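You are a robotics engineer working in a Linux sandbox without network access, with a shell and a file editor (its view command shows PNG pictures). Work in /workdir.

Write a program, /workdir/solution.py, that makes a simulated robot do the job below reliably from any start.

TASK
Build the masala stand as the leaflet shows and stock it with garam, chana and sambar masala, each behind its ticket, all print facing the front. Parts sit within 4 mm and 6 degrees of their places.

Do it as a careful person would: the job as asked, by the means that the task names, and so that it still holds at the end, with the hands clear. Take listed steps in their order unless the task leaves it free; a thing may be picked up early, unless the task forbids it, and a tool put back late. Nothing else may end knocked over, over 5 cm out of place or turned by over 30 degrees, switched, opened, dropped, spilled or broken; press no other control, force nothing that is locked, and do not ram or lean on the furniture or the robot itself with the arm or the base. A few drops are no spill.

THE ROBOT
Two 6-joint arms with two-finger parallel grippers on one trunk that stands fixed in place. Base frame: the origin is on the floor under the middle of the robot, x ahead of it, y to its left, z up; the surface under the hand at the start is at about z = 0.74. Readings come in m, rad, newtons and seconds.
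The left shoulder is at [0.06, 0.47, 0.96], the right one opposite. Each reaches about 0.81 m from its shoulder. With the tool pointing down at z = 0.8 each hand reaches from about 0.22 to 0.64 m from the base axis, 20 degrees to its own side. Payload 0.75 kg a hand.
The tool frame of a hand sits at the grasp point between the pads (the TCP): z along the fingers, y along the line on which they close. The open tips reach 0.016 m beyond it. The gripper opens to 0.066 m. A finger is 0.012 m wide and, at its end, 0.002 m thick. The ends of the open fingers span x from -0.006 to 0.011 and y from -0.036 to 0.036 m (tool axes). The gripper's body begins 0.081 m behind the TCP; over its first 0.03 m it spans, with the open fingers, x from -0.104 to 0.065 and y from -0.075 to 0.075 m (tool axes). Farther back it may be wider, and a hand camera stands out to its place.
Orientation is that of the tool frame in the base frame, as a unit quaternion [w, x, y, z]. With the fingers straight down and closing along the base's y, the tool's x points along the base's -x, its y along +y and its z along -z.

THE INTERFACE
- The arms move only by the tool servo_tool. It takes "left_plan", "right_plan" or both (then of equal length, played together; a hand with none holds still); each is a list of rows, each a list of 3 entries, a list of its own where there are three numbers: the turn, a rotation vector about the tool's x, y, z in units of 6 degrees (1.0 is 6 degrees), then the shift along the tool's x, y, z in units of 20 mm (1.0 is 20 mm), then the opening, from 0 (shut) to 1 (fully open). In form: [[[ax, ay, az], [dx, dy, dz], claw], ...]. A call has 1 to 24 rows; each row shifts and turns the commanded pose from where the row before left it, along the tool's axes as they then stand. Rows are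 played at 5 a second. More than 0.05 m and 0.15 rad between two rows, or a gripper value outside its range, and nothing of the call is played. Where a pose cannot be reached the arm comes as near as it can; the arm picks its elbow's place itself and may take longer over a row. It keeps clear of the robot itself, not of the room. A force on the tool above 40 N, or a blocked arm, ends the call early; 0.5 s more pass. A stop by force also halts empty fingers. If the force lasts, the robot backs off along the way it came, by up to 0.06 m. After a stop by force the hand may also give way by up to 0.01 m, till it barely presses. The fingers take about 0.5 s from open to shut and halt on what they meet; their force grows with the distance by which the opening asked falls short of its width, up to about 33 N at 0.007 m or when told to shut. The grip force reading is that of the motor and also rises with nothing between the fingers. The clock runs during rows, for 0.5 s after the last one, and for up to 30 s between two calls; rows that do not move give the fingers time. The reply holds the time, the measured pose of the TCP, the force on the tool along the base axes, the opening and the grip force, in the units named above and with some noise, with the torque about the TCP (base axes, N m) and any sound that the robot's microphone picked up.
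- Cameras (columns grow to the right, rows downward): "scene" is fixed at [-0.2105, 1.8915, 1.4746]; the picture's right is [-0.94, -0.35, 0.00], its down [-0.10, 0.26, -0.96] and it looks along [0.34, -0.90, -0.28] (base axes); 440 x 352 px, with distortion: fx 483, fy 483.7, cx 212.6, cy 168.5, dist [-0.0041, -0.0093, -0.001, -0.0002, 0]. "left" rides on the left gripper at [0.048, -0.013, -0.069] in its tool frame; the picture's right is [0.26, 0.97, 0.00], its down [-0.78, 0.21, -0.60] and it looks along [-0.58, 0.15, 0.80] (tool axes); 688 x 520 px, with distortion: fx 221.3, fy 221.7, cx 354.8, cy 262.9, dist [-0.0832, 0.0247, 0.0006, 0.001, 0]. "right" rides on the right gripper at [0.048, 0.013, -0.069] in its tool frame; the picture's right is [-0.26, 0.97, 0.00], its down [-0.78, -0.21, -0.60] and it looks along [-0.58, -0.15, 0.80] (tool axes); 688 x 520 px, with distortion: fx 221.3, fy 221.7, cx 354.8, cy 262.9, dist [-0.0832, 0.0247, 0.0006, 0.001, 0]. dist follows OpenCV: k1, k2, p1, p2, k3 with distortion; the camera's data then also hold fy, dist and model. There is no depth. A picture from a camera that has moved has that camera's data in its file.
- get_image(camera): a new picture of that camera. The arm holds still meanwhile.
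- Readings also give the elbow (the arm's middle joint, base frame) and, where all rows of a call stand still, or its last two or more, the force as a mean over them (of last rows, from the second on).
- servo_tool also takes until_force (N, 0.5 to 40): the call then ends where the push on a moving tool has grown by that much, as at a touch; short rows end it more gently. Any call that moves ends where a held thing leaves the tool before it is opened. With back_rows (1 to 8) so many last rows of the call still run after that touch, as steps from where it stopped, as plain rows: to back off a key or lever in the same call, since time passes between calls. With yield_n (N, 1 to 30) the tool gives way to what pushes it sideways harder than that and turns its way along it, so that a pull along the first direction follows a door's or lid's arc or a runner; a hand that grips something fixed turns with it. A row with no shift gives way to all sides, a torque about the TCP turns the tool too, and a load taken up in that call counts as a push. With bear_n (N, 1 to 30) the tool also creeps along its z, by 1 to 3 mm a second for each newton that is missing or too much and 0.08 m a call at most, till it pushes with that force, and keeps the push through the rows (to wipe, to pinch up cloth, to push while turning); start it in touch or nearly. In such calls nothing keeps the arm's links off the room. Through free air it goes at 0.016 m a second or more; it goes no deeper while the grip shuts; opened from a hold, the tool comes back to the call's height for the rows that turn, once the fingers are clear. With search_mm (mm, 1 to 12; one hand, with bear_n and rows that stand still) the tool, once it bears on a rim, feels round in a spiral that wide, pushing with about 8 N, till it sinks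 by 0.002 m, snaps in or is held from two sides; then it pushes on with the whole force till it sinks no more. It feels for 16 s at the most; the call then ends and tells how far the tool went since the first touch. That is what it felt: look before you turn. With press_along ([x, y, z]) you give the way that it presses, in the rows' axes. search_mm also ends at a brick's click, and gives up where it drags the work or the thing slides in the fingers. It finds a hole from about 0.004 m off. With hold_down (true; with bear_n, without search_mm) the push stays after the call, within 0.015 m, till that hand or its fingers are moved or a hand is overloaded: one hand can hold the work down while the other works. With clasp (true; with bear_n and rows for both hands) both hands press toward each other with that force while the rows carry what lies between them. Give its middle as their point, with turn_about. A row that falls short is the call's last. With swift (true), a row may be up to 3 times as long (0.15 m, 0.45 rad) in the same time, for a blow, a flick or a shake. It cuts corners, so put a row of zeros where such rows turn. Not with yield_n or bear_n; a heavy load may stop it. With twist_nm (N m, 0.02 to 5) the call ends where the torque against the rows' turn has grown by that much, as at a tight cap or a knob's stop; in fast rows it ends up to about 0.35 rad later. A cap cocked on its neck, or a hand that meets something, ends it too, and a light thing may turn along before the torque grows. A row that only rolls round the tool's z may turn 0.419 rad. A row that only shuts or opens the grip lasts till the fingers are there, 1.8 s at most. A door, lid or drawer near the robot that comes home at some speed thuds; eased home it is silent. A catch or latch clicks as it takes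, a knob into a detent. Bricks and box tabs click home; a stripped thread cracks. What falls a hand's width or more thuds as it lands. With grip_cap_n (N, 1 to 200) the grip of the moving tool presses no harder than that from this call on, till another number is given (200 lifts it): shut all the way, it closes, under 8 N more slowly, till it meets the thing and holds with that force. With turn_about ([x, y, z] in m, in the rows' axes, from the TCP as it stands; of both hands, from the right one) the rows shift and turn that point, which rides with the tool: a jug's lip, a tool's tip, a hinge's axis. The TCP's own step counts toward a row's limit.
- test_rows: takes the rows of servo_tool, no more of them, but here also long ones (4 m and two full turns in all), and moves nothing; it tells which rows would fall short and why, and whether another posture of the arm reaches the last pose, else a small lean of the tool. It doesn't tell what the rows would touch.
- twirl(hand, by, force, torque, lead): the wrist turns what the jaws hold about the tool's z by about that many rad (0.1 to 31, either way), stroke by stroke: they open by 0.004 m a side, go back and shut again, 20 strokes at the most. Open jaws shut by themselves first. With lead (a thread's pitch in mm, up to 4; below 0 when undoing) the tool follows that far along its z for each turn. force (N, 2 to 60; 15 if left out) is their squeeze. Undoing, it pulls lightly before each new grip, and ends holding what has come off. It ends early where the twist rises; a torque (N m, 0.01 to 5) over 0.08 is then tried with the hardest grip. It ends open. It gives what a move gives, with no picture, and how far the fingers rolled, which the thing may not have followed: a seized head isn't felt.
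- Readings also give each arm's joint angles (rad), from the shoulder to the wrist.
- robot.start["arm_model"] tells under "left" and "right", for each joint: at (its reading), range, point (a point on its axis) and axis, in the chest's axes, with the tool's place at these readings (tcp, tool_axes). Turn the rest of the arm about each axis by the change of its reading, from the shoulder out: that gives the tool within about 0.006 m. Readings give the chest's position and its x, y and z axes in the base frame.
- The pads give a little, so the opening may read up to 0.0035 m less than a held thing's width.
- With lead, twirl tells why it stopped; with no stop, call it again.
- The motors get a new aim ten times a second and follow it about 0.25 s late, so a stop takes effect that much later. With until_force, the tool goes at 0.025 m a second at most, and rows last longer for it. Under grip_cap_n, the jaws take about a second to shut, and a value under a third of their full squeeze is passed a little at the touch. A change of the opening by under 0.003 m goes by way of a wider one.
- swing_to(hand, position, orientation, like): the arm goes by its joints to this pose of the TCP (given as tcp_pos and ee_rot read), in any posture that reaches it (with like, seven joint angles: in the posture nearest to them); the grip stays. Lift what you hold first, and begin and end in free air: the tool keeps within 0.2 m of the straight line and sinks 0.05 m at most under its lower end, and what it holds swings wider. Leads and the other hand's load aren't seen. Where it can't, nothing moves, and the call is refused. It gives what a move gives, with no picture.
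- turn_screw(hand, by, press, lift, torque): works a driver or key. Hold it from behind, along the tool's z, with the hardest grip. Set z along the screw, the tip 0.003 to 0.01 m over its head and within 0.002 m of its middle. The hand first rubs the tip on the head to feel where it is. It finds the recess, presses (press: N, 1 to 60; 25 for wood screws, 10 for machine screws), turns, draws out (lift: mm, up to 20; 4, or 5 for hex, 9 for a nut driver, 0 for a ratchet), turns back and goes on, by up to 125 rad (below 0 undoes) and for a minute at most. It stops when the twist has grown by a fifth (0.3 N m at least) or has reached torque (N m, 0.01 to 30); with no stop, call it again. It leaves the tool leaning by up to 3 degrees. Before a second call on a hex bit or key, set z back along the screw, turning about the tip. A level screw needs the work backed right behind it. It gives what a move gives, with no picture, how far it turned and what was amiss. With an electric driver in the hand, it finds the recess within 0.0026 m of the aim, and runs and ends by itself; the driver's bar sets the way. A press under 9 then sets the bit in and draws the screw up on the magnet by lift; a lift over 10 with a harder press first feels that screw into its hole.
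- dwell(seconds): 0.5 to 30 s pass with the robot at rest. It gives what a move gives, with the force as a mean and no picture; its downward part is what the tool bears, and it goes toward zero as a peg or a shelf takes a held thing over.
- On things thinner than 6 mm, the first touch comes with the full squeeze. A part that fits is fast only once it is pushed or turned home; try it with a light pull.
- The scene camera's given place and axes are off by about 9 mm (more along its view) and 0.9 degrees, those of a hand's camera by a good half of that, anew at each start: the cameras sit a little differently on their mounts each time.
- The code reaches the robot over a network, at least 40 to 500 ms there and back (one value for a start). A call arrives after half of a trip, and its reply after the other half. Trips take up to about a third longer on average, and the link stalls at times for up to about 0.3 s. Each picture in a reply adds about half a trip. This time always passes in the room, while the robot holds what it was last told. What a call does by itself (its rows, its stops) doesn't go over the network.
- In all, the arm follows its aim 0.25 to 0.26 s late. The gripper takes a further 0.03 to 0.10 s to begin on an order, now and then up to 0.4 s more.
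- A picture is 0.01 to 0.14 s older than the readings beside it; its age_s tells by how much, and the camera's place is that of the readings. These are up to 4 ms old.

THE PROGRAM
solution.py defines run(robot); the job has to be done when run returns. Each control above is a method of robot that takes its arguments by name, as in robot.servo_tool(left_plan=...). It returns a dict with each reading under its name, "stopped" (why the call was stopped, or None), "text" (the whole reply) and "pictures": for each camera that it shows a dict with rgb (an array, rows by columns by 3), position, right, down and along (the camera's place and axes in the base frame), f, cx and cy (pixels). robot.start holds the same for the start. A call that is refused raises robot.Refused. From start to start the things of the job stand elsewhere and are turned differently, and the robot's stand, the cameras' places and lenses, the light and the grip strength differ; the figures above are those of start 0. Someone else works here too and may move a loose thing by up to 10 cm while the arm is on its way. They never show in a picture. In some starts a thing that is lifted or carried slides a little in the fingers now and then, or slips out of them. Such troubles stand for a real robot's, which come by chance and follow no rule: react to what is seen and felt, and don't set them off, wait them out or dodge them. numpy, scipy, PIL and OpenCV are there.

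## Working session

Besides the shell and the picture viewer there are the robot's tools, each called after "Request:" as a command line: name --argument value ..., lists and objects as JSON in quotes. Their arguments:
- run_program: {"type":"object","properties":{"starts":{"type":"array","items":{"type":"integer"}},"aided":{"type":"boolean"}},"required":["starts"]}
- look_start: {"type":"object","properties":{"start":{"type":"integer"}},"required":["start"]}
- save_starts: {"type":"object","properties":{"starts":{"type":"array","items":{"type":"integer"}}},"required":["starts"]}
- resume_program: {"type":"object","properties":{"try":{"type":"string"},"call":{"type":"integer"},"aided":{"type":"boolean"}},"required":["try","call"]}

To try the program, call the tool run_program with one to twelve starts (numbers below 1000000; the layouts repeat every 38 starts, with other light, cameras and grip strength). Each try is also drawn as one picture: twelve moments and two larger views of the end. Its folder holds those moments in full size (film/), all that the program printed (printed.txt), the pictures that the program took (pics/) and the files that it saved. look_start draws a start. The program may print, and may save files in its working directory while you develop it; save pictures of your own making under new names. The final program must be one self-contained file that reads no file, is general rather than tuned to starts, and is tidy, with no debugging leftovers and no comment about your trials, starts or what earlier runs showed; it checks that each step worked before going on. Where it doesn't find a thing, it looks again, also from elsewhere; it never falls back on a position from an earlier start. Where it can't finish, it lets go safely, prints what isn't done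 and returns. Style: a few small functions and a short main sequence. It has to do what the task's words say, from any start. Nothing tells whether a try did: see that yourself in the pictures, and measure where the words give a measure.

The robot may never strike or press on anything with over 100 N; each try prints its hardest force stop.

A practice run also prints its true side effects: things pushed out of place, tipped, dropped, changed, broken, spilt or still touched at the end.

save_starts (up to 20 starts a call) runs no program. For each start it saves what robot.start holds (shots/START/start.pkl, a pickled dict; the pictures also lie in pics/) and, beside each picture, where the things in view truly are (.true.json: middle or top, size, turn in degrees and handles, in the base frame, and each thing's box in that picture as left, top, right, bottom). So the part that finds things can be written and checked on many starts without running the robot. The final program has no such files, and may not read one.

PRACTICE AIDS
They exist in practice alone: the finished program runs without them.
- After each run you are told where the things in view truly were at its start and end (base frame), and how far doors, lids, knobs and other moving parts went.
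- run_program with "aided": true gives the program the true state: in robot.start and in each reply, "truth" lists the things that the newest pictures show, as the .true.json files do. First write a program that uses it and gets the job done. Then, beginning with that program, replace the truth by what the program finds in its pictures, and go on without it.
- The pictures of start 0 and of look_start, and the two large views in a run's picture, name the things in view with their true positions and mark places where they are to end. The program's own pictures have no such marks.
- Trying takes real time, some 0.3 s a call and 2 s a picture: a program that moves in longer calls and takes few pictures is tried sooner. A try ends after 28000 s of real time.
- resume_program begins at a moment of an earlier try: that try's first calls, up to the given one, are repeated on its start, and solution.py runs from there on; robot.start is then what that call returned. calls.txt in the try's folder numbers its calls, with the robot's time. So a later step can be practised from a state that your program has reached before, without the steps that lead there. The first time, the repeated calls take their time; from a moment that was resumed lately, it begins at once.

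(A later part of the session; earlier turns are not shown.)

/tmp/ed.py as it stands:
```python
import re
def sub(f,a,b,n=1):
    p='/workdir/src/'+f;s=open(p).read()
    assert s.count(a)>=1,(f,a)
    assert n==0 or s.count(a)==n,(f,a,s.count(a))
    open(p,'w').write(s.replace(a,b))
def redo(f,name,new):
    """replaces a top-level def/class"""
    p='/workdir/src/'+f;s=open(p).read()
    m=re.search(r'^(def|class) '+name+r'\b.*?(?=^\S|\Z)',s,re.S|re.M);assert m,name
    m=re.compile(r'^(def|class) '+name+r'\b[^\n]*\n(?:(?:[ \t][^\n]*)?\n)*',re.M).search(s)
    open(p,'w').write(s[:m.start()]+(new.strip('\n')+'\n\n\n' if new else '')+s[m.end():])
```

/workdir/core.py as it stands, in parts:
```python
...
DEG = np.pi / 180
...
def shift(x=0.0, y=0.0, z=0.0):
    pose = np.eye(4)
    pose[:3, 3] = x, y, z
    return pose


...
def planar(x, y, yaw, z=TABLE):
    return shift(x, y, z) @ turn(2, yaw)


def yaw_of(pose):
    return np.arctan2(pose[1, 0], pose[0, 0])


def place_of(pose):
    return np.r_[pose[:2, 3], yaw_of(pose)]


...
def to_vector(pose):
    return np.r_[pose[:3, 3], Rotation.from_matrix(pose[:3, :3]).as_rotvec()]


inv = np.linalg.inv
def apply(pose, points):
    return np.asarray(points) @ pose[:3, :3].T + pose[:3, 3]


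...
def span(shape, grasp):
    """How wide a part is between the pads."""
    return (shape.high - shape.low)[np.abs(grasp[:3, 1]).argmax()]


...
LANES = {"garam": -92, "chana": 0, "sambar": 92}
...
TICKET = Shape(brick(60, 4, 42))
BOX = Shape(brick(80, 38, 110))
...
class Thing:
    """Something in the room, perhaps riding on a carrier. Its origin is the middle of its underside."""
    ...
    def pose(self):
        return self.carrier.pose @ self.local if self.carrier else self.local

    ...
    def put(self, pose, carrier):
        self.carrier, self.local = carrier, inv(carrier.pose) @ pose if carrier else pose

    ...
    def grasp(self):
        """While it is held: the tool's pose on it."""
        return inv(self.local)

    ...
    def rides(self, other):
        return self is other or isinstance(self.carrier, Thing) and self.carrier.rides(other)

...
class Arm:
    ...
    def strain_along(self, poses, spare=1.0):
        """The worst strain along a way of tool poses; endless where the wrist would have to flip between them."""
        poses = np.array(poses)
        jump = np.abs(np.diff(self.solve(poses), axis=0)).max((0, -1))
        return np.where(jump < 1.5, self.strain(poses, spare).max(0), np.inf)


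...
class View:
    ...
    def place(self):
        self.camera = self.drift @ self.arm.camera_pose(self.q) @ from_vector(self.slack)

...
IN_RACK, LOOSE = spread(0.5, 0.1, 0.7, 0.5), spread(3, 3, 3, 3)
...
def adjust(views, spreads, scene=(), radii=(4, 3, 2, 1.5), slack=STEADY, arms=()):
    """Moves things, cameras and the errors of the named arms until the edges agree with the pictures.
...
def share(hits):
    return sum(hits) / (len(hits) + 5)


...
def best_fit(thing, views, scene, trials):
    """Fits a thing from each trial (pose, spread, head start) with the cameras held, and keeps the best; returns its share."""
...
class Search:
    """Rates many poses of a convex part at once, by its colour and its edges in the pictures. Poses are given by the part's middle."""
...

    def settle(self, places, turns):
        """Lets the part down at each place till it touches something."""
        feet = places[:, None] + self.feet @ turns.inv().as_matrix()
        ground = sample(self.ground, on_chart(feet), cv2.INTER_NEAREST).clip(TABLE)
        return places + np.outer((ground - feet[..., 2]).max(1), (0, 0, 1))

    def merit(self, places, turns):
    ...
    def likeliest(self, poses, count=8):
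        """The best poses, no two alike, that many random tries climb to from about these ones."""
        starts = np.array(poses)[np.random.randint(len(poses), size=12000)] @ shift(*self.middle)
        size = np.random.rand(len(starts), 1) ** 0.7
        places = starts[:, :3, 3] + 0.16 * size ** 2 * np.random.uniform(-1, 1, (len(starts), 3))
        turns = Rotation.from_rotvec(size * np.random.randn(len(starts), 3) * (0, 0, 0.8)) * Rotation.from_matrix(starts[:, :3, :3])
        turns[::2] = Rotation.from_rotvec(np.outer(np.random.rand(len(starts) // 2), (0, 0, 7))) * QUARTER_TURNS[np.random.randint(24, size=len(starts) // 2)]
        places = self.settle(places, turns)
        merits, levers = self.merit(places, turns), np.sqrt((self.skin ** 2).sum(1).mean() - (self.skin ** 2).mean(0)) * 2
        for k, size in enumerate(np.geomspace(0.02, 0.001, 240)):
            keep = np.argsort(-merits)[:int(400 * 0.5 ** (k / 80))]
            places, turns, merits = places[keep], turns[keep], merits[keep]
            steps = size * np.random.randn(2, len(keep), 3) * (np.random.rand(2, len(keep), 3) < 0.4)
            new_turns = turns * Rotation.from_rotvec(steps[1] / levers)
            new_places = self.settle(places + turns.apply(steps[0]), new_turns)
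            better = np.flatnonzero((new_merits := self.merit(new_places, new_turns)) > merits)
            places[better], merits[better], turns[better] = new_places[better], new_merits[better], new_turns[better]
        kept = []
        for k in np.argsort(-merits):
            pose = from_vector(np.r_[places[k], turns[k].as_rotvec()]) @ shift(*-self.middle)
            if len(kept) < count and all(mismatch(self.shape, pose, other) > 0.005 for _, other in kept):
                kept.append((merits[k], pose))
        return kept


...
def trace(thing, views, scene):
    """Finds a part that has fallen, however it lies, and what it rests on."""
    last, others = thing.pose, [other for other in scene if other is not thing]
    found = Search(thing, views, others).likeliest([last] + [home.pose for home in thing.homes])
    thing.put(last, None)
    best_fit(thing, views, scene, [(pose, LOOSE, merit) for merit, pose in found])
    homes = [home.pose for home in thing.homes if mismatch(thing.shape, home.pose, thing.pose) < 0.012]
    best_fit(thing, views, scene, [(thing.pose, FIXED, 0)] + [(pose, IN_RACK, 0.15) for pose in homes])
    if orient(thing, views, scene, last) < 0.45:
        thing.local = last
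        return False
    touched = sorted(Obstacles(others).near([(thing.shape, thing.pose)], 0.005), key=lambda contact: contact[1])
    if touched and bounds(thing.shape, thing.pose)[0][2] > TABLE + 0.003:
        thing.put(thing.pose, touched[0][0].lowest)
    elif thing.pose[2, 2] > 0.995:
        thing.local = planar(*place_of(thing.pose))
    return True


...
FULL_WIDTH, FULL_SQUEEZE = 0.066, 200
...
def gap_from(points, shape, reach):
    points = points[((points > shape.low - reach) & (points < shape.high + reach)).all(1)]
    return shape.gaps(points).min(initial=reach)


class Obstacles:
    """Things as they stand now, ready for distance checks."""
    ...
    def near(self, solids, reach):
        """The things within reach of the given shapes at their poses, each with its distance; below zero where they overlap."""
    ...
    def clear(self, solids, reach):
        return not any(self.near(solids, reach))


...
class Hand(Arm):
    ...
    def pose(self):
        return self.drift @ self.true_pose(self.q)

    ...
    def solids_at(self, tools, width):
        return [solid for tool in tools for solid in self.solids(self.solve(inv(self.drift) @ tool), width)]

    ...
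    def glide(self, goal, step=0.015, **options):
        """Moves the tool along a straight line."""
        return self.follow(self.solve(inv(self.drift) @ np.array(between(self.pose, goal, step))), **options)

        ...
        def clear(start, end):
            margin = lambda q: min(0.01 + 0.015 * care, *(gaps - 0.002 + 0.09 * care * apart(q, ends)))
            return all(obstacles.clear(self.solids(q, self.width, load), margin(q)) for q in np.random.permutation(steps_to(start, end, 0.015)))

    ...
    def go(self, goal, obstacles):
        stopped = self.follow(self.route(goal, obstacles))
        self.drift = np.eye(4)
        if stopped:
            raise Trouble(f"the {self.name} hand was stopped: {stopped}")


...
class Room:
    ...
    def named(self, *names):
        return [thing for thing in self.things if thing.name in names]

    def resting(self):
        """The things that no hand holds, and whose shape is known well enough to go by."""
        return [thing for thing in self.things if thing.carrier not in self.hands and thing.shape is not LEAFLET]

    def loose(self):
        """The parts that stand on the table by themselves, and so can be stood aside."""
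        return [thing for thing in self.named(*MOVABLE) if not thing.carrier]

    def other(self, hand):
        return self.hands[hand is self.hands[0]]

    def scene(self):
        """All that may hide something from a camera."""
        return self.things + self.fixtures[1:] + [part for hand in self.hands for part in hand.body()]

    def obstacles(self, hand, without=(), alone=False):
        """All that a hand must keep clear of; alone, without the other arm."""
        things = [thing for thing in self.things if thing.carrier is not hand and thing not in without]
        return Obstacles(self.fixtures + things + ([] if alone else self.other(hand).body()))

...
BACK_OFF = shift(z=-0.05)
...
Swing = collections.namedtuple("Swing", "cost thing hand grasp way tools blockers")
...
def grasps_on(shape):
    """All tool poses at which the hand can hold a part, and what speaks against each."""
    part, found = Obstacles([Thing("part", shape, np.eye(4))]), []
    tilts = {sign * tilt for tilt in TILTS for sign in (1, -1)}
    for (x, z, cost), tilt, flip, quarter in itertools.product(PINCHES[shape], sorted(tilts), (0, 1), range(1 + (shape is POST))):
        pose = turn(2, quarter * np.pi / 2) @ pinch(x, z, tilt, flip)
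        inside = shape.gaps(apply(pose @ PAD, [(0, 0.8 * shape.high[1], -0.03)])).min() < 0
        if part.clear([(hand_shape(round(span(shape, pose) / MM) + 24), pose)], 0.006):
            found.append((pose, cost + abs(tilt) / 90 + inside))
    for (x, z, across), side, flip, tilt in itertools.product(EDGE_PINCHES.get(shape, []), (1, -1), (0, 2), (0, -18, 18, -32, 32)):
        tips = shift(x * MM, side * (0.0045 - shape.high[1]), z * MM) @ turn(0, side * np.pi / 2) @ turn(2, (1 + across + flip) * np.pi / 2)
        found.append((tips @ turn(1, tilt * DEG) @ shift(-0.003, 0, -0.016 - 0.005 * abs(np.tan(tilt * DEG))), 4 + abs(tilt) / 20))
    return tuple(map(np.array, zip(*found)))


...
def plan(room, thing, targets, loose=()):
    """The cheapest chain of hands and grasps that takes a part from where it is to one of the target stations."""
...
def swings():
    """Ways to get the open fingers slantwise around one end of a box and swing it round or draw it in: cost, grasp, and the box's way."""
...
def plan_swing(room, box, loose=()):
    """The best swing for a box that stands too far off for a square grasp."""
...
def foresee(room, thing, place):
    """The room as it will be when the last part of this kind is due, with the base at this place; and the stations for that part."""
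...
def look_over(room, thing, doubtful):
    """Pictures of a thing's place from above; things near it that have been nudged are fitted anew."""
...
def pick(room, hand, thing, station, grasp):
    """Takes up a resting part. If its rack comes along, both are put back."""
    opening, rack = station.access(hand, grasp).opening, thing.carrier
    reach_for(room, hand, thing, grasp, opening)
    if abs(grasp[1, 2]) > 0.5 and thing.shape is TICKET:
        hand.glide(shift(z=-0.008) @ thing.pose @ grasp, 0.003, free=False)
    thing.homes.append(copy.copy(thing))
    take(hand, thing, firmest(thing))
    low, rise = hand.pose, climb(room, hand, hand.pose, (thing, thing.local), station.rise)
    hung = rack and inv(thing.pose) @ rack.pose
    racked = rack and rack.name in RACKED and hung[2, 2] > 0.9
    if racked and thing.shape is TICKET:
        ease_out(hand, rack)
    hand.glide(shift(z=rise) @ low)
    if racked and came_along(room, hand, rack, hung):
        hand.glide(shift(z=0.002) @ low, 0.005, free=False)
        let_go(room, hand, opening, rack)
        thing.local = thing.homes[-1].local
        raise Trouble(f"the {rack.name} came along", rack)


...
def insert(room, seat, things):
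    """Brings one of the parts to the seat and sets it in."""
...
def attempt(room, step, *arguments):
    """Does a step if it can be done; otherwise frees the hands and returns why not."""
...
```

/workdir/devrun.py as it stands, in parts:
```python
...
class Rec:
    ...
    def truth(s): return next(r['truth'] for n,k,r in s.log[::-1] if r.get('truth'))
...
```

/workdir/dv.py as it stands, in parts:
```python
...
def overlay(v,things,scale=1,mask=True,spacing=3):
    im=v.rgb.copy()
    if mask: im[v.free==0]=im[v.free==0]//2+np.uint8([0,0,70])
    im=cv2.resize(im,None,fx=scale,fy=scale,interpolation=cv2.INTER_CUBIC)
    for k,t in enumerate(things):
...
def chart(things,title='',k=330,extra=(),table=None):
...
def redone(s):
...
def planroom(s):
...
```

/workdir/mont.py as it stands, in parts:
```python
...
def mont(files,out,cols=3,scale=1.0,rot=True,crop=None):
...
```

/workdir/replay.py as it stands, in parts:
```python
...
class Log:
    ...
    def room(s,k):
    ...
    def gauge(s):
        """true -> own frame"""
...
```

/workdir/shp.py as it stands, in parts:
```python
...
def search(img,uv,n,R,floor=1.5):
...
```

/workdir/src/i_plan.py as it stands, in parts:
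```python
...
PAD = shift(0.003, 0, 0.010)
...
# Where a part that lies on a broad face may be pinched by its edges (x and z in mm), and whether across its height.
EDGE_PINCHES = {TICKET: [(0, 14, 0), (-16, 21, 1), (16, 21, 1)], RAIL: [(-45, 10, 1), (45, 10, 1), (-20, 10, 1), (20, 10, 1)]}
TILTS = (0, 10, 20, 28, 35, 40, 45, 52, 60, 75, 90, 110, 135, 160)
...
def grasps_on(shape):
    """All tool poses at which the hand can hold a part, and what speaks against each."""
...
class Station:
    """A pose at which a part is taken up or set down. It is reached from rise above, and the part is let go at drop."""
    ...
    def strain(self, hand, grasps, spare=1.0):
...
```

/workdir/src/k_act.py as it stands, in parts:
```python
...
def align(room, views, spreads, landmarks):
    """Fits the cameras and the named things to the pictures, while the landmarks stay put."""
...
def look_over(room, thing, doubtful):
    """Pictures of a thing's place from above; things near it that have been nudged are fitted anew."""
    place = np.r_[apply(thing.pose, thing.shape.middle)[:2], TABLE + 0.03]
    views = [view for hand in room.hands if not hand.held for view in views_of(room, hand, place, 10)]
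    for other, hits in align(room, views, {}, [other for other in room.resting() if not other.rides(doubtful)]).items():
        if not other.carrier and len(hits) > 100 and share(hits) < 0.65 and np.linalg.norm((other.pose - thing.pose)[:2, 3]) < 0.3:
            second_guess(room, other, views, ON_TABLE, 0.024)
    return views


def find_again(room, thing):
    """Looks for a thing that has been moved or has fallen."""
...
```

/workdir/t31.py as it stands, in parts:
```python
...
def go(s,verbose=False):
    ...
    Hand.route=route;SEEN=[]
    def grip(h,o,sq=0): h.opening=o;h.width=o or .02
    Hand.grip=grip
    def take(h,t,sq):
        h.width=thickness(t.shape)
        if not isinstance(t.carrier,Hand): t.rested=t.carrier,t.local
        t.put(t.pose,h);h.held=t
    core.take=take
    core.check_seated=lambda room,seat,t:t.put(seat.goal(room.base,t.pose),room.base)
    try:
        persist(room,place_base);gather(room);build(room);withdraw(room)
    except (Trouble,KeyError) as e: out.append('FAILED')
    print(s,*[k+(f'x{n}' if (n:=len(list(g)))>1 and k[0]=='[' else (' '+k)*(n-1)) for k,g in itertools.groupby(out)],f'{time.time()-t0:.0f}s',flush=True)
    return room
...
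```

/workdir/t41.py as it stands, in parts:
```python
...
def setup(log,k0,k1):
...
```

View /workdir/v/a.png

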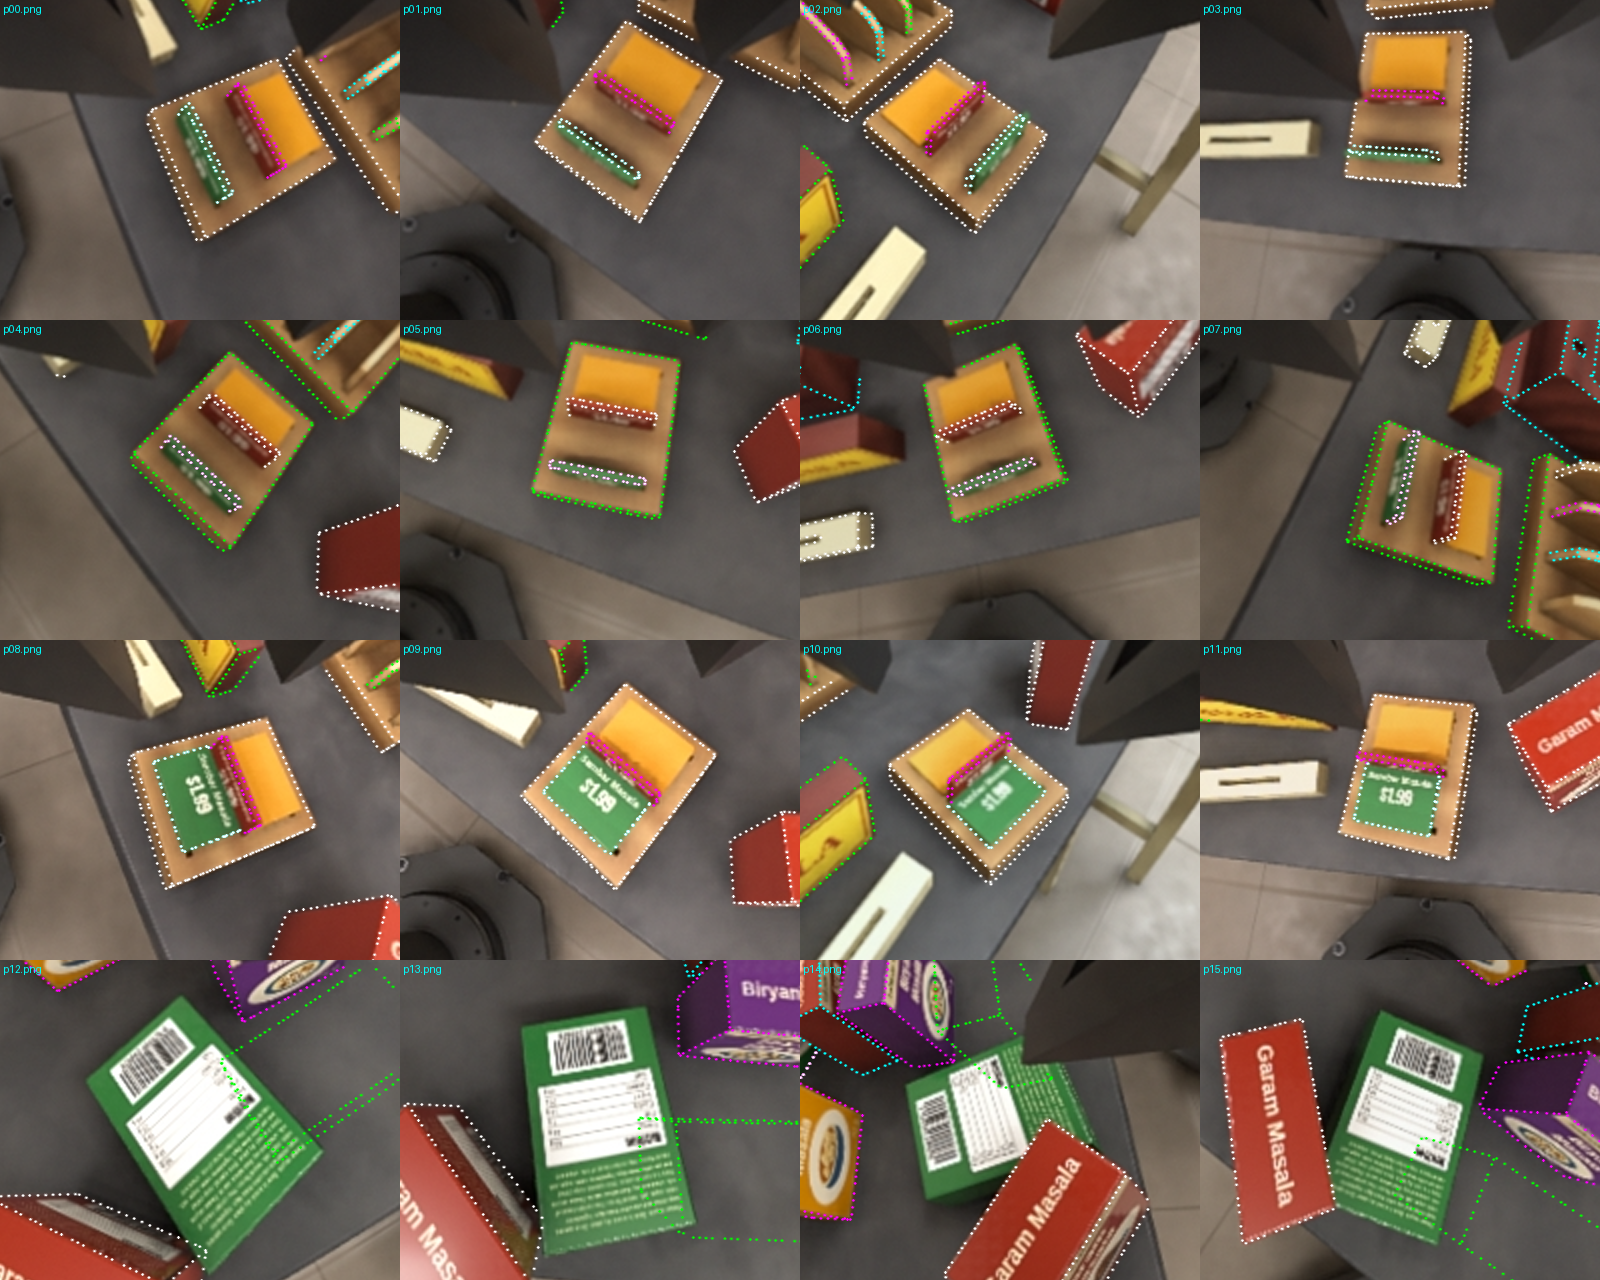

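```bash
cd /workdir; cat > /tmp/q.py <<'E'
import sys;sys.path.insert(0,'/workdir')
from t41 import *
np.set_printoptions(precision=3)
log=Log('031_start77');room,thing,views,t=setup(log,117,150-12)
for o in room.things:
    if o.shape is BOX: print(o.name,o.pose[:3,3],o is thing)
for n in (0,60,125,140):
  print(n,[(t['name'][8:14],np.round(t['centre'],3).tolist(),t.get('tilt')) for t in log.truth(n) if 'sambar m' in t['name']])
print([l for l in log.text if l[:4].strip().isdigit() and 100<int(l[:4])<140][:14])
E
python /tmp/q.py | cut -c1-900
```

```text
other [0.567 0.419 0.74 ] False
other [0.424 0.303 0.74 ] False
garam [0.487 0.299 0.74 ] False
garam [ 0.37  -0.465  0.74 ] False
garam [0.325 0.467 0.74 ] False
chana [0.512 0.417 0.74 ] False
chana [0.686 0.292 0.74 ] False
chana [0.35  0.329 0.74 ] False
sambar [0.423 0.407 0.877] True
sambar [0.568 0.291 0.74 ] False
sambar [0.675 0.459 0.74 ] False
0 [('sambar', [0.426, 0.404, 0.795], 0)]
60 [('sambar', [0.426, 0.404, 0.795], 0)]
125 [('sambar', [0.368, 0.395, 0.759], 90)]
140 [('sambar', [0.368, 0.395, 0.759], 90)]
['108 o4 l d0/2 base:0.91/263', '108 place sambar 0.93 -0.1 0.1 0.0 | 0.0 -0.0 0.1 ', '112 o5 l d1/2 base:0.82/95', '112 place sambar 0.77 0.0 0.1 0.0 | 0.0 0.0 0.0 ', '112 at grasp 0.4 1.1 0.5 | -0.2 -0.3 0.6 ', "115 !! None ['heard: thud, thud']", '117 136 DROP sambar? 1 [423. 407. 877.]', '139 o6 r d1/7 base:0.85/61', '139 place divider 0.86 0.1 -0.3 0.0 | -0.2 -0.2 -0.0 ']
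```

```bash
cd /workdir; cat > /tmp/q.py <<'E'
import sys;sys.path.insert(0,'/workdir')
from t41 import *
np.set_printoptions(precision=3)
log=Log('031_start77');room,thing,views,t=setup(log,117,136)
c,l=thing.rested
for o in room.things: o.homes=[]
thing.homes=[Thing('h',thing.shape,l,c)];last=thing.pose
core.views_of=lambda room,h,*a:[v for v in views if v.arm is h]
views=look_over(room,thing,thing)
others=[o for o in room.resting() if o is not thing]
for k,o in enumerate(room.things):
    if k%4==1: print(k,o.name,o.pose[:3,3])
S=Search(thing,views,others)
for m,p in S.likeliest([last,thing.homes[0].pose]): print(round(m,2),apply(p,BOX.middle),p[2,:3])
for yaw in range(-90,90,15):
    R=Rotation.from_euler('xz',[90,yaw],degrees=True);R=Rotation.concatenate([R]);P=S.settle(t['centre'][None],R);print(yaw,P,S.merit(P,R),S.merit(t['centre'][None],R))
cv2.imwrite('/tmp/p00.png',cv2.resize(np.uint8((S.ground[40:200,380:540]-TABLE)*2000).clip(0,255),None,fx=3,fy=3))
for k in range(3): cv2.imwrite(f'/tmp/p0{k+1}.png',np.uint8((S.sights[k][1]+1)*127))
E
rm /tmp/p*.png; python /tmp/q.py | cut -c1-200;  python mont.py 4 0.6 /tmp/p*.png
```

```text
1 sign [0.416 0.003 0.74 ]
5 divider [ 0.671 -0.224  0.746]
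9 sambar ticket [ 0.357 -0.269  0.746]
13 rail [0.323 0.089 0.74 ]
17 garam [ 0.37  -0.465  0.74 ]
21 chana [0.35  0.329 0.74 ]
25 leaflet [0.754 0.451 0.74 ]
0.48 [0.368 0.403 0.784] [0.973 0.229 0.011]
0.47 [0.361 0.407 0.782] [-0.988  0.153  0.   ]
0.46 [0.361 0.404 0.785] [-0.992  0.108  0.062]
0.45 [0.362 0.405 0.783] [ 0.99  -0.136  0.02 ]
0.45 [0.367 0.396 0.78 ] [ 1.     0.016 -0.003]
0.45 [0.358 0.398 0.787] [ 0.987 -0.131  0.09 ]
0.45 [0.367 0.403 0.784] [ 0.986 -0.165 -0.029]
0.45 [0.361 0.395 0.78 ] [ 1.    -0.015 -0.001]
-90 [[0.366 0.397 0.869]] [-0.193] [0.674]
-75 [[0.366 0.397 0.869]] [-0.219] [1.179]
-60 [[0.366 0.397 0.869]] [-0.232] [0.657]
-45 [[0.366 0.397 0.869]] [-0.218] [0.435]
-30 [[0.366 0.397 0.869]] [-0.227] [0.31]
-15 [[0.366 0.397 0.869]] [-0.142] [0.416]
0 [[0.366 0.397 0.869]] [-0.122] [0.46]
15 [[0.366 0.397 0.869]] [-0.131] [0.435]
30 [[0.366 0.397 0.869]] [-0.119] [0.508]
45 [[0.366 0.397 0.869]] [-0.229] [0.467]
60 [[0.366 0.397 0.869]] [-0.205] [0.467]
75 [[0.366 0.397 0.869]] [-0.225] [0.452]
```

View /workdir/v/a.png

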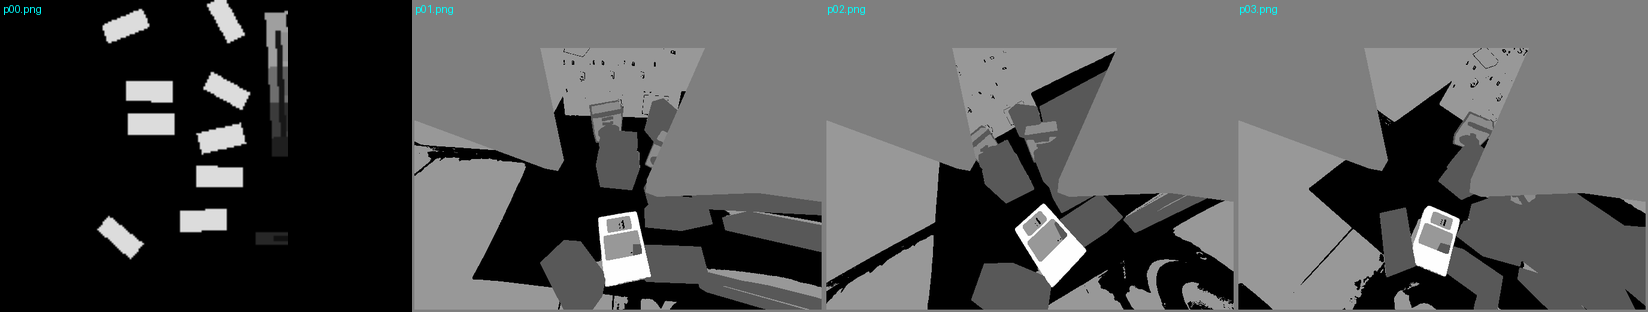

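```bash
cd /workdir; python - <<'E'
from ed import *
sub('k_act.py','''    for other, hits in align(room, views, {}, [other for other in room.resting() if not other.rides(doubtful)]).items():
        if not other.carrier and len(hits) > 100 and share(hits) < 0.65 and np.linalg.norm((other.pose - thing.pose)[:2, 3]) < 0.3:
''','''    for other, hits in align(room, views, {}, [other for other in room.resting() if not other.rides(doubtful)]).items():
        if not other.carrier and len(hits) > 100 and gap_from(apply(inv(other.pose), place[None]), other.shape, 1) < 0.15:
''')
sub('i_plan.py','TICKET: [(0, 14, 0), (-16','TICKET: [(0, 14, 0), (0, 28, 0), (-16')
E
sh build.sh; cat > /tmp/q.py <<'E'
import sys;sys.path.insert(0,'/workdir')
from t41 import *
np.set_printoptions(precision=3)
log=Log('031_start128');room,thing,views,t=setup(log,262,290)
c,l=thing.rested
for o in room.things: o.homes=[]
thing.homes=[Thing('h',thing.shape,l,c)];last=thing.pose
core.views_of=lambda room,h,*a:[v for v in views if v.arm is h]
find_again(room,thing);print(thing.local,thing.pose[:3,3])
st=Station(room,thing,thing.pose);G,own=grasps_on(TICKET)
for g,o in zip(G,own):
    if o>=4 and (thing.pose@g)[2,2]<0:
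        h=room.hands[1];tool=thing.pose@g
        print((g@PAD)[:3,3]*1e3,round(span(TICKET,g)*1e3),o,st.strain(h,g),{t.name:round(x*1e3,1) for t,x in st.obstacles.near(h.solids_at([tool],.066),.005)})
E
python /tmp/q.py | cut -c1-200 | head -50;python t42.py 119:275 125:264 114:81 128:83
```

```text
[[-1.    -0.027  0.     0.003]
 [ 0.001 -0.047 -0.999  0.044]
 [ 0.027 -0.999  0.047  0.02 ]
 [ 0.     0.     0.     1.   ]] [ 0.322 -0.168  0.76 ]
[ 0.  -8.5 14. ] 60 4.0 0.11348805398181094 {'ticket rack': np.float64(1.9)}
[ 0.    -9.751 11.644] 60 4.9 0.1759896953718699 {'ticket rack': np.float64(1.9)}
[-0.    -9.751 16.356] 60 4.9 0.10190418989576139 {'ticket rack': np.float64(2.3), 'garam ticket': np.float64(4.8)}
[  0.    -10.238   9.165] 60 5.6 0.1776189080333403 {'ticket rack': np.float64(1.8)}
[ -0.    -10.238  18.835] 60 5.6 0.2162664138426391 {'ticket rack': np.float64(2.4), 'garam ticket': np.float64(1.6)}
[ 0.  -8.5 14. ] 60 4.0 0.13825168896424436 {'ticket rack': np.float64(1.9)}
[-0.    -9.751 16.356] 60 4.9 0.2058664512260165 {'ticket rack': np.float64(2.3)}
[ 0.    -9.751 11.644] 60 4.9 0.17943393271740823 {'deck': np.float64(1.8), 'ticket rack': np.float64(1.9)}
[ -0.    -10.238  18.835] 60 5.6 0.3787532712385705 {'ticket rack': np.float64(2.4), 'garam ticket': np.float64(1.8)}
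[  0.    -10.238   9.165] 60 5.6 0.16174936156588587 {'deck': np.float64(-27.7), 'ticket rack': np.float64(1.8)}
[ 0.  -8.5 28. ] 60 4.0 0.1114802455254142 {'ticket rack': np.float64(2.5), 'garam ticket': np.float64(1.7)}
[ 0.    -9.751 25.644] 60 4.9 0.17536674517992243 {'ticket rack': np.float64(2.5)}
[-0.    -9.751 30.356] 60 4.9 0.11103031188580154 {'ticket rack': np.float64(3.0), 'garam ticket': np.float64(0.7)}
[  0.    -10.238  23.165] 60 5.6 0.1792654336110724 {'ticket rack': np.float64(2.5)}
[ -0.    -10.238  32.835] 60 5.6 0.2580651649012292 {'ticket rack': np.float64(3.0), 'garam ticket': np.float64(0.4)}
[ 0.  -8.5 28. ] 60 4.0 0.13976115981246884 {'ticket rack': np.float64(2.5), 'garam ticket': np.float64(2.9)}
[-0.    -9.751 30.356] 60 4.9 0.22203521022859377 {'ticket rack': np.float64(3.0), 'garam ticket': np.float64(0.8)}
[ 0.    -9.751 25.644] 60 4.9 0.1795249538733335 {'ticket rack': np.float64(2.5)}
[ -0.    -10.238  32.835] 60 5.6 0.4179129694867435 {'ticket rack': np.float64(3.0), 'garam ticket': np.float64(0.5)}
[  0.    -10.238  23.165] 60 5.6 0.16619960030376338 {'deck': np.float64(-15.9), 'ticket rack': np.float64(2.5)}
[-16.   -8.5  21. ] 42 4.0 0.3277034583551929 {'ticket rack': np.float64(1.3)}
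[-18.356  -9.751  21.   ] 42 4.9 0.5839042170186721 {'ticket rack': np.float64(1.3)}
[-13.644  -9.751  21.   ] 42 4.9 0.3843468881514417 {'ticket rack': np.float64(1.7), 'garam': np.float64(-5.0)}
[-20.835 -10.238  21.   ] 42 5.6 1.0520346421974727 {'sign': np.float64(-1.2), 'ticket rack': np.float64(1.5)}
[-11.165 -10.238  21.   ] 42 5.6 0.5515353797413437 {'ticket rack': np.float64(2.0), 'garam': np.float64(-10.0)}
[-16.   -8.5  21. ] 42 4.0 0.11159715574083956 {'ticket rack': np.float64(1.3)}
[-13.644  -9.751  21.   ] 42 4.9 0.3451418980673262 {'ticket rack': np.float64(1.7)}
[-18.356  -9.751  21.   ] 42 4.9 0.17012982025257606 {'ticket rack': np.float64(1.4)}
[-11.165 -10.238  21.   ] 42 5.6 0.5582280511740656 {'ticket rack': np.float64(2.0), 'garam': np.float64(0.4)}
[-20.835 -10.238  21.   ] 42 5.6 0.6762829838136015 {'sign': np.float64(-5.0), 'ticket rack': np.float64(1.5)}
[16.  -8.5 21. ] 42 4.0 0.2966765709767053 {'ticket rack': np.float64(2.2)}
[13.644 -9.751 21.   ] 42 4.9 0.5107408651528633 {'ticket rack': np.float64(2.8)}
[18.356 -9.751 21.   ] 42 4.9 0.43004198400336086 {'ticket rack': np.float64(2.3)}
[ 11.165 -10.238  21.   ] 42 5.6 0.7984822158340392 {'ticket rack': np.float64(2.9)}
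[ 20.835 -10.238  21.   ] 42 5.6 0.5178351281829178 {'ticket rack': np.float64(2.3), 'garam': np.float64(-10.4)}
[16.  -8.5 21. ] 42 4.0 0.11593600817758597 {'ticket rack': np.float64(2.1)}
[18.356 -9.751 21.   ] 42 4.9 0.3991282958904254 {'ticket rack': np.float64(2.3), 'garam': np.float64(-4.2)}
[13.644 -9.751 21.   ] 42 4.9 0.1147839201664216 {'ticket rack': np.float64(2.4)}
[ 20.835 -10.238  21.   ] 42 5.6 0.5378214340468165 {'ticket rack': np.float64(2.3), 'garam': np.float64(-12.2)}
[ 11.165 -10.238  21.   ] 42 5.6 0.3751589135705463 {'ticket rack': np.float64(2.6)}
114:81 0 relocated chana ticket True on ticket rack tilt 1 err 1 turned 1 plan 0.6 r [] 17s
119:275 3 relocated sambar ticket True on None tilt 0 err 7 turned 4 plan 0.6 r [] 15s
125:264 2 relocated sambar ticket True on None tilt 7 err 3 turned 10 plan 0.9 r [] 16s
128:83 0 relocated chana ticket True on ticket rack tilt 0 err 1 turned 0 plan 0.6 r [] 19s
```

```bash
cd /workdir; cat > /tmp/q.py <<'E'
import sys;sys.path.insert(0,'/workdir')
from t41 import *
np.set_printoptions(precision=1)
for run,k0 in(('031_start119',275),('031_start125',264)):
  log=Log(run);k1=next(int(l.split()[1]) for l in log.text if l.startswith(f'{k0} ') and 'DROP' in l);room,thing,views,t=setup(log,k0,k1)
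  c,l=thing.rested
  for o in room.things: o.homes=[]
  thing.homes=[Thing('h',thing.shape,l,c)];last=thing.pose
  core.views_of=lambda room,h,*a:[v for v in views if v.arm is h]
  p0=c.pose;views=look_over(room,thing,thing);G=log.gauge()
  tr=next(t for n in log.files if k0<n<=k1 for t in log.truth(n) if 'ticket rack' in t['name'] or 'rack' in t['name'] and t['size'][0]<.09 and t['size'][0]>.08)
  print('rack moved',to_vector(inv(p0)@c.pose)*1e3,'true in own',apply(inv(c.pose)@G,tr['centre'])*1e3,tr['yaw'],yaw_of(c.pose)/DEG,'ticket',apply(inv(c.pose),t['centre'])*1e3,t['yaw'])
  hits=adjust(views,{o:FIXED for o in room.resting() if o is not thing},room.scene(),(2,),FIXED)
  print({o.name[:9]:round(share(h),2) for o,h in hits.items() if len(h)>100})
  sc=room.resting()
  for m,p in Search(thing,views,[o for o in sc if o is not thing]).likeliest([last,thing.homes[0].pose]):
    print(round(m,2),apply(inv(c.pose)@p,TICKET.middle)*1e3,round(best_fit(thing,views,sc,[(p,LOOSE,0)]),2),apply(inv(c.pose)@thing.pose,TICKET.middle)*1e3)
  print('home',best_fit(thing,views,sc,[(thing.homes[0].pose,IN_RACK,0)]),apply(inv(c.pose)@thing.pose,TICKET.middle)*1e3)
E
python /tmp/q.py | cut -c1-300 | head -50
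```

```text
Traceback (most recent call last):
  File "/tmp/q.py", line 11, in <module>
    tr=next(t for n in log.files if k0<n<=k1 for t in log.truth(n) if 'ticket rack' in t['name'] or 'rack' in t['name'] and t['size'][0]<.09 and t['size'][0]>.08)
StopIteration
```

```bash
cd /workdir; sed -i "s/  tr=next.*/  tr=t/" /tmp/q.py; python /tmp/q.py | cut -c1-300 | head -50
```

```text
rack moved [ -2.9  -0.2   0.   -0.   -0.  -38. ] true in own [-0.1 42.3 27. ] -92.0 88.6615950964872 ticket [ 0.9 40.6 27. ] -92.0
{'base': np.float64(0.88), 'sign': np.float64(0.81), 'divider r': np.float64(0.81), 'divider': np.float64(0.91), 'ticket ra': np.float64(0.92), 'garam tic': np.float64(0.43), 'post rack': np.float64(0.79), 'post': np.float64(0.91)}
0.77 [ 1.4 39.  27.5] 0.73 [ 1.1 39.8 24.7]
home 0.4840182648401826 [ 0.8 37.8 26.9]
rack moved [-0. -0.  0.  0. -0. -0.] true in own [ 0.1 41.1 27. ] -82.0 97.30385654717676 ticket [ 0.8 39.7 27. ] -82.0
{'base': np.float64(0.77), 'divider r': np.float64(0.79), 'divider': np.float64(0.83), 'ticket ra': np.float64(0.78), 'garam tic': np.float64(0.6), 'post rack': np.float64(0.72), 'post': np.float64(0.78), 'rail': np.float64(0.83), 'garam': np.float64(0.71)}
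0.7 [ 0.4 38.  26.9] 0.64 [ 1.4 38.1 24. ]
home 0.4129353233830846 [-0.3 37.5 27. ]
```

```bash
cd /workdir; python - <<'E'
from ed import *
sub('f_trace.py','''    found = Search(thing, views, others).likeliest([last] + [home.pose for home in thing.homes])
    thing.put(last, None)
    best_fit(thing, views, scene, [(pose, LOOSE, merit) for merit, pose in found])
''','''    search = Search(thing, views, others)
    thing.put(last, None)
    best_fit(thing, views, scene, [(pose, LOOSE, merit) for merit, pose in search.likeliest([last] + [home.pose for home in thing.homes])])
''')
sub('f_trace.py','''    touched = sorted(''','''    sunk = search.depth(apply(thing.pose, thing.shape.middle)[None], Rotation.from_matrix(thing.pose[None, :3, :3]))[0, 2]
    thing.local = shift(z=sunk * (-0.003 < sunk < 0.007)) @ thing.pose
    touched = sorted(''')
sub('f_trace.py','''    def settle(self, places, turns):
        """Lets the part down at each place till it touches something."""''','''    def depth(self, places, turns):
        """The shift that brings the part, from each place, to rest on what is below it."""''')
sub('f_trace.py','return places + np.outer((ground','return np.outer((ground')
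sub('f_trace.py','''        places = self.settle(places, turns)
''','''        places += self.depth(places, turns)
''')
sub('f_trace.py','''            new_turns = turns * Rotation.from_rotvec(steps[1] / levers)
            new_places = self.settle(places + turns.apply(steps[0]), new_turns)
''','''            new_places, new_turns = places + turns.apply(steps[0]), turns * Rotation.from_rotvec(steps[1] / levers)
            new_places += self.depth(new_places, new_turns)
''')
sub('i_plan.py','side * (0.0045 - shape.high[1])','side * (0.006 - shape.high[1])')
sub('k_act.py','''    if abs(grasp[1, 2]) > 0.5 and thing.shape is TICKET:
        hand.glide(shift(z=-0.008) @''','''    if abs(grasp[1, 2]) > 0.5:
        hand.glide(shift(z=-0.011 if thing.shape is TICKET else -0.003) @''')
sub('i_plan.py',' - 0.005 * abs(np.tan(tilt * DEG)))',' - 0.004 * abs(np.tan(tilt * DEG)))')
E
sh build.sh; export OMP_NUM_THREADS=1; (python t42.py 119:275 125:264 128:262 106:409 > o1.txt & python t42.py 77:265 124:80 119:82 89:177 >o2.txt; wait); cat o1.txt o2.txt
cat > /tmp/q.py <<'E'
import sys;sys.path.insert(0,'/workdir')
import t31
from dv import *
import core
ims=[]
P=core.prepare
def prep(room):
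    ims.append(chart(room.things,'before',500));attempt(room,place_base);ims.append(chart(room.things,'after',500));mont(ims,'v/a.png',2,1,False)
    for box in room.named(*LANES):
        later,goals=foresee(room,box,place_of(room.base.pose))
        print(box.name,box.pose[:2,3]*1e3,round(yaw_of(box.pose)/DEG),plan(later,box,goals).cost,plan_swing(later,box).cost,plan_swing(room,box,room.loose()).cost)
    raise KeyError
t31.prepare=prep
t31.go(36)
E
sed -i 's/persist(room,place_base);gather(room);build(room)/prepare(room);build(room)/; s/except (Trouble,KeyError)/except (Trouble,Stuck,KeyError)/; s/h.width=thickness(t.shape)/h.width=span(t.shape,inv(t.pose)@h.pose)/; /t.rested/d; s/h.opening=o;h.width=o or .02/h.opening=min(o,.066);h.width=h.opening or .02/' t31.py; python /tmp/q.py
```

```text
106:409 90 relocated chana ticket True on None tilt 91 err 1 turned 92 plan 9.0 rl [] 15s
119:275 3 relocated sambar ticket True on ticket rack tilt 5 err 1 turned 9 plan 0.7 r [] 14s
125:264 2 relocated sambar ticket True on ticket rack tilt 5 err 1 turned 8 plan 0.9 r [] 14s
128:262 90 relocated sambar ticket True on ticket rack tilt 87 err 2 turned 84 plan 8.9 rl [] 10s
119:82 90 relocated chana ticket True on ticket rack tilt 92 err 1 turned 91 plan 9.3 rl [] 16s
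124:80 77 relocated chana ticket True on ticket rack tilt 77 err 2 turned 77 plan 9.2 rl [] 16s
77:265 90 relocated sambar ticket True on ticket rack tilt 89 err 1 turned 92 plan 9.3 rl [] 11s
89:177 10 relocated divider True on divider rack tilt 10 err 1 turned 10 plan 1.4 r [] 13s
garam [529.  166.1] -102 0.9406909923118438 inf 6.0663068524929145
garam [ 569.3 -551.2] 54 3.9018654534187496 2.7947657204912972 2.7947657204912972
garam [344.3 300.2] 143 0.8435511786022823 3.16152719308827 3.16152719308827
chana [612.2 160.8] 3 1.653198522810804 6.684289402881194 13.109792010419474
chana [477.6 354.2] 8 1.6478396599082838 2.636559093164842 5.512505553365717
chana [600. 430.] -60 1.310287211411525 2.7566932303160527 2.7566932303160527
sambar [435.8 271.8] -98 5.9515905019607205 2.6568031416000806 11.303667635341817
sambar [674.3 275.8] 61 inf 5.547424165662402 5.547424165662402
sambar [734.2 117.2] -94 inf inf inf
36 0.701 r r 0.577 l 0.567 FAILED 44s
```

View /workdir/v/a.png

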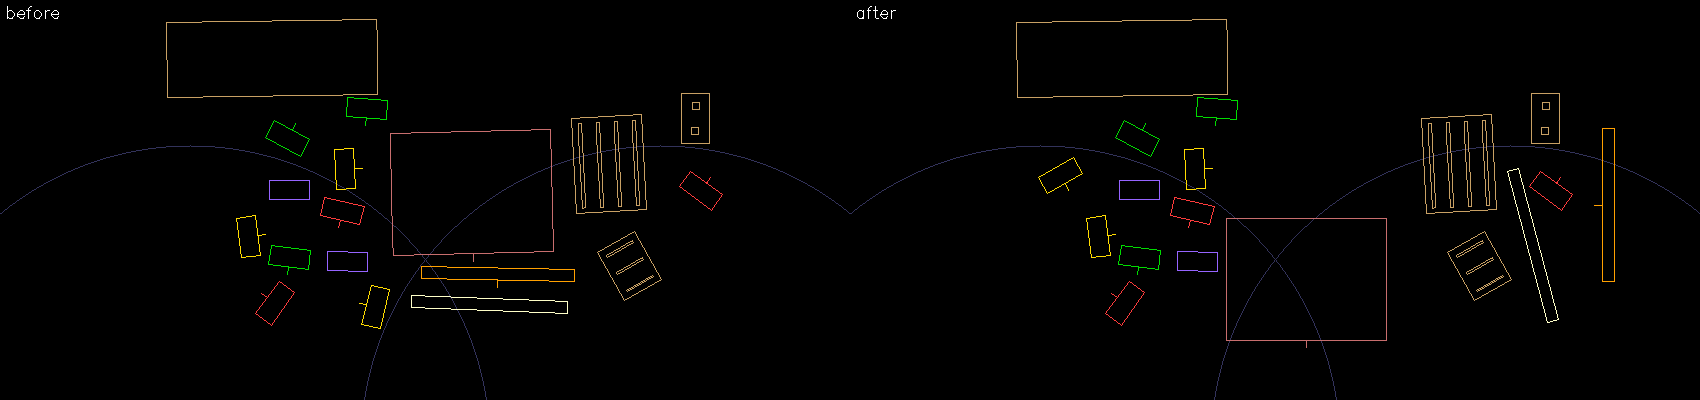

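```bash
cd /workdir; cat > /tmp/q.py <<'E'
import sys;sys.path.insert(0,'/workdir')
from dv import *
room=planroom(36);room.base.local=planar(.391,-.061,-1.571)
box=max(room.named('sambar'),key=lambda t:t.pose[0,3]);options=[]
for (cost, grasp, way), hand in itertools.product(swings(), room.hands):
    tools = box.pose @ np.array([grasp @ BACK_OFF, *(way @ grasp), way[-1] @ grasp @ BACK_OFF])
    options.append(Swing(cost + hand.strain_along(tools, 0.3), box, hand, grasp, way, tools, []))
around = Obstacles(room.fixtures + [other for other in room.things if other is not box])
n=0
for o in sorted(options,key=lambda o:o.cost):
    if np.isfinite(o.cost) and Obstacles([box]).clear(o.hand.solids_at(o.tools[:2], FULL_WIDTH), 0.001):
        d={}
        for t,g in around.near(o.hand.solids_at(o.tools, FULL_WIDTH),.003): d[t.name]=min(d.get(t.name,9),round(g*1e3))
        e={}
        for t,g in around.near([(BOX, shift(z=0.01) @ pose) for pose in box.pose @ o.way[1:]],.003): e[t.name]=min(e.get(t.name,9),round(g*1e3))
        n+=1
        if n<25: print(round(o.cost,1),o.hand.name,(o.grasp@PAD)[:3,3]*1e3,d,e)
d=redone(36);V=sorted(d['views'],key=lambda v:np.linalg.norm(v.camera[:3,3]-box.pose[:3,3]))[:4]
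mont([overlay(v,room.things,1,False) for v in V],'v/a.png',2,1)
E
python /tmp/q.py
```

```text
10.0 left [-17.8  -2.1  95. ] {'chana': -19, 'sambar': -16, 'other': -19, 'garam': -2} {}
```

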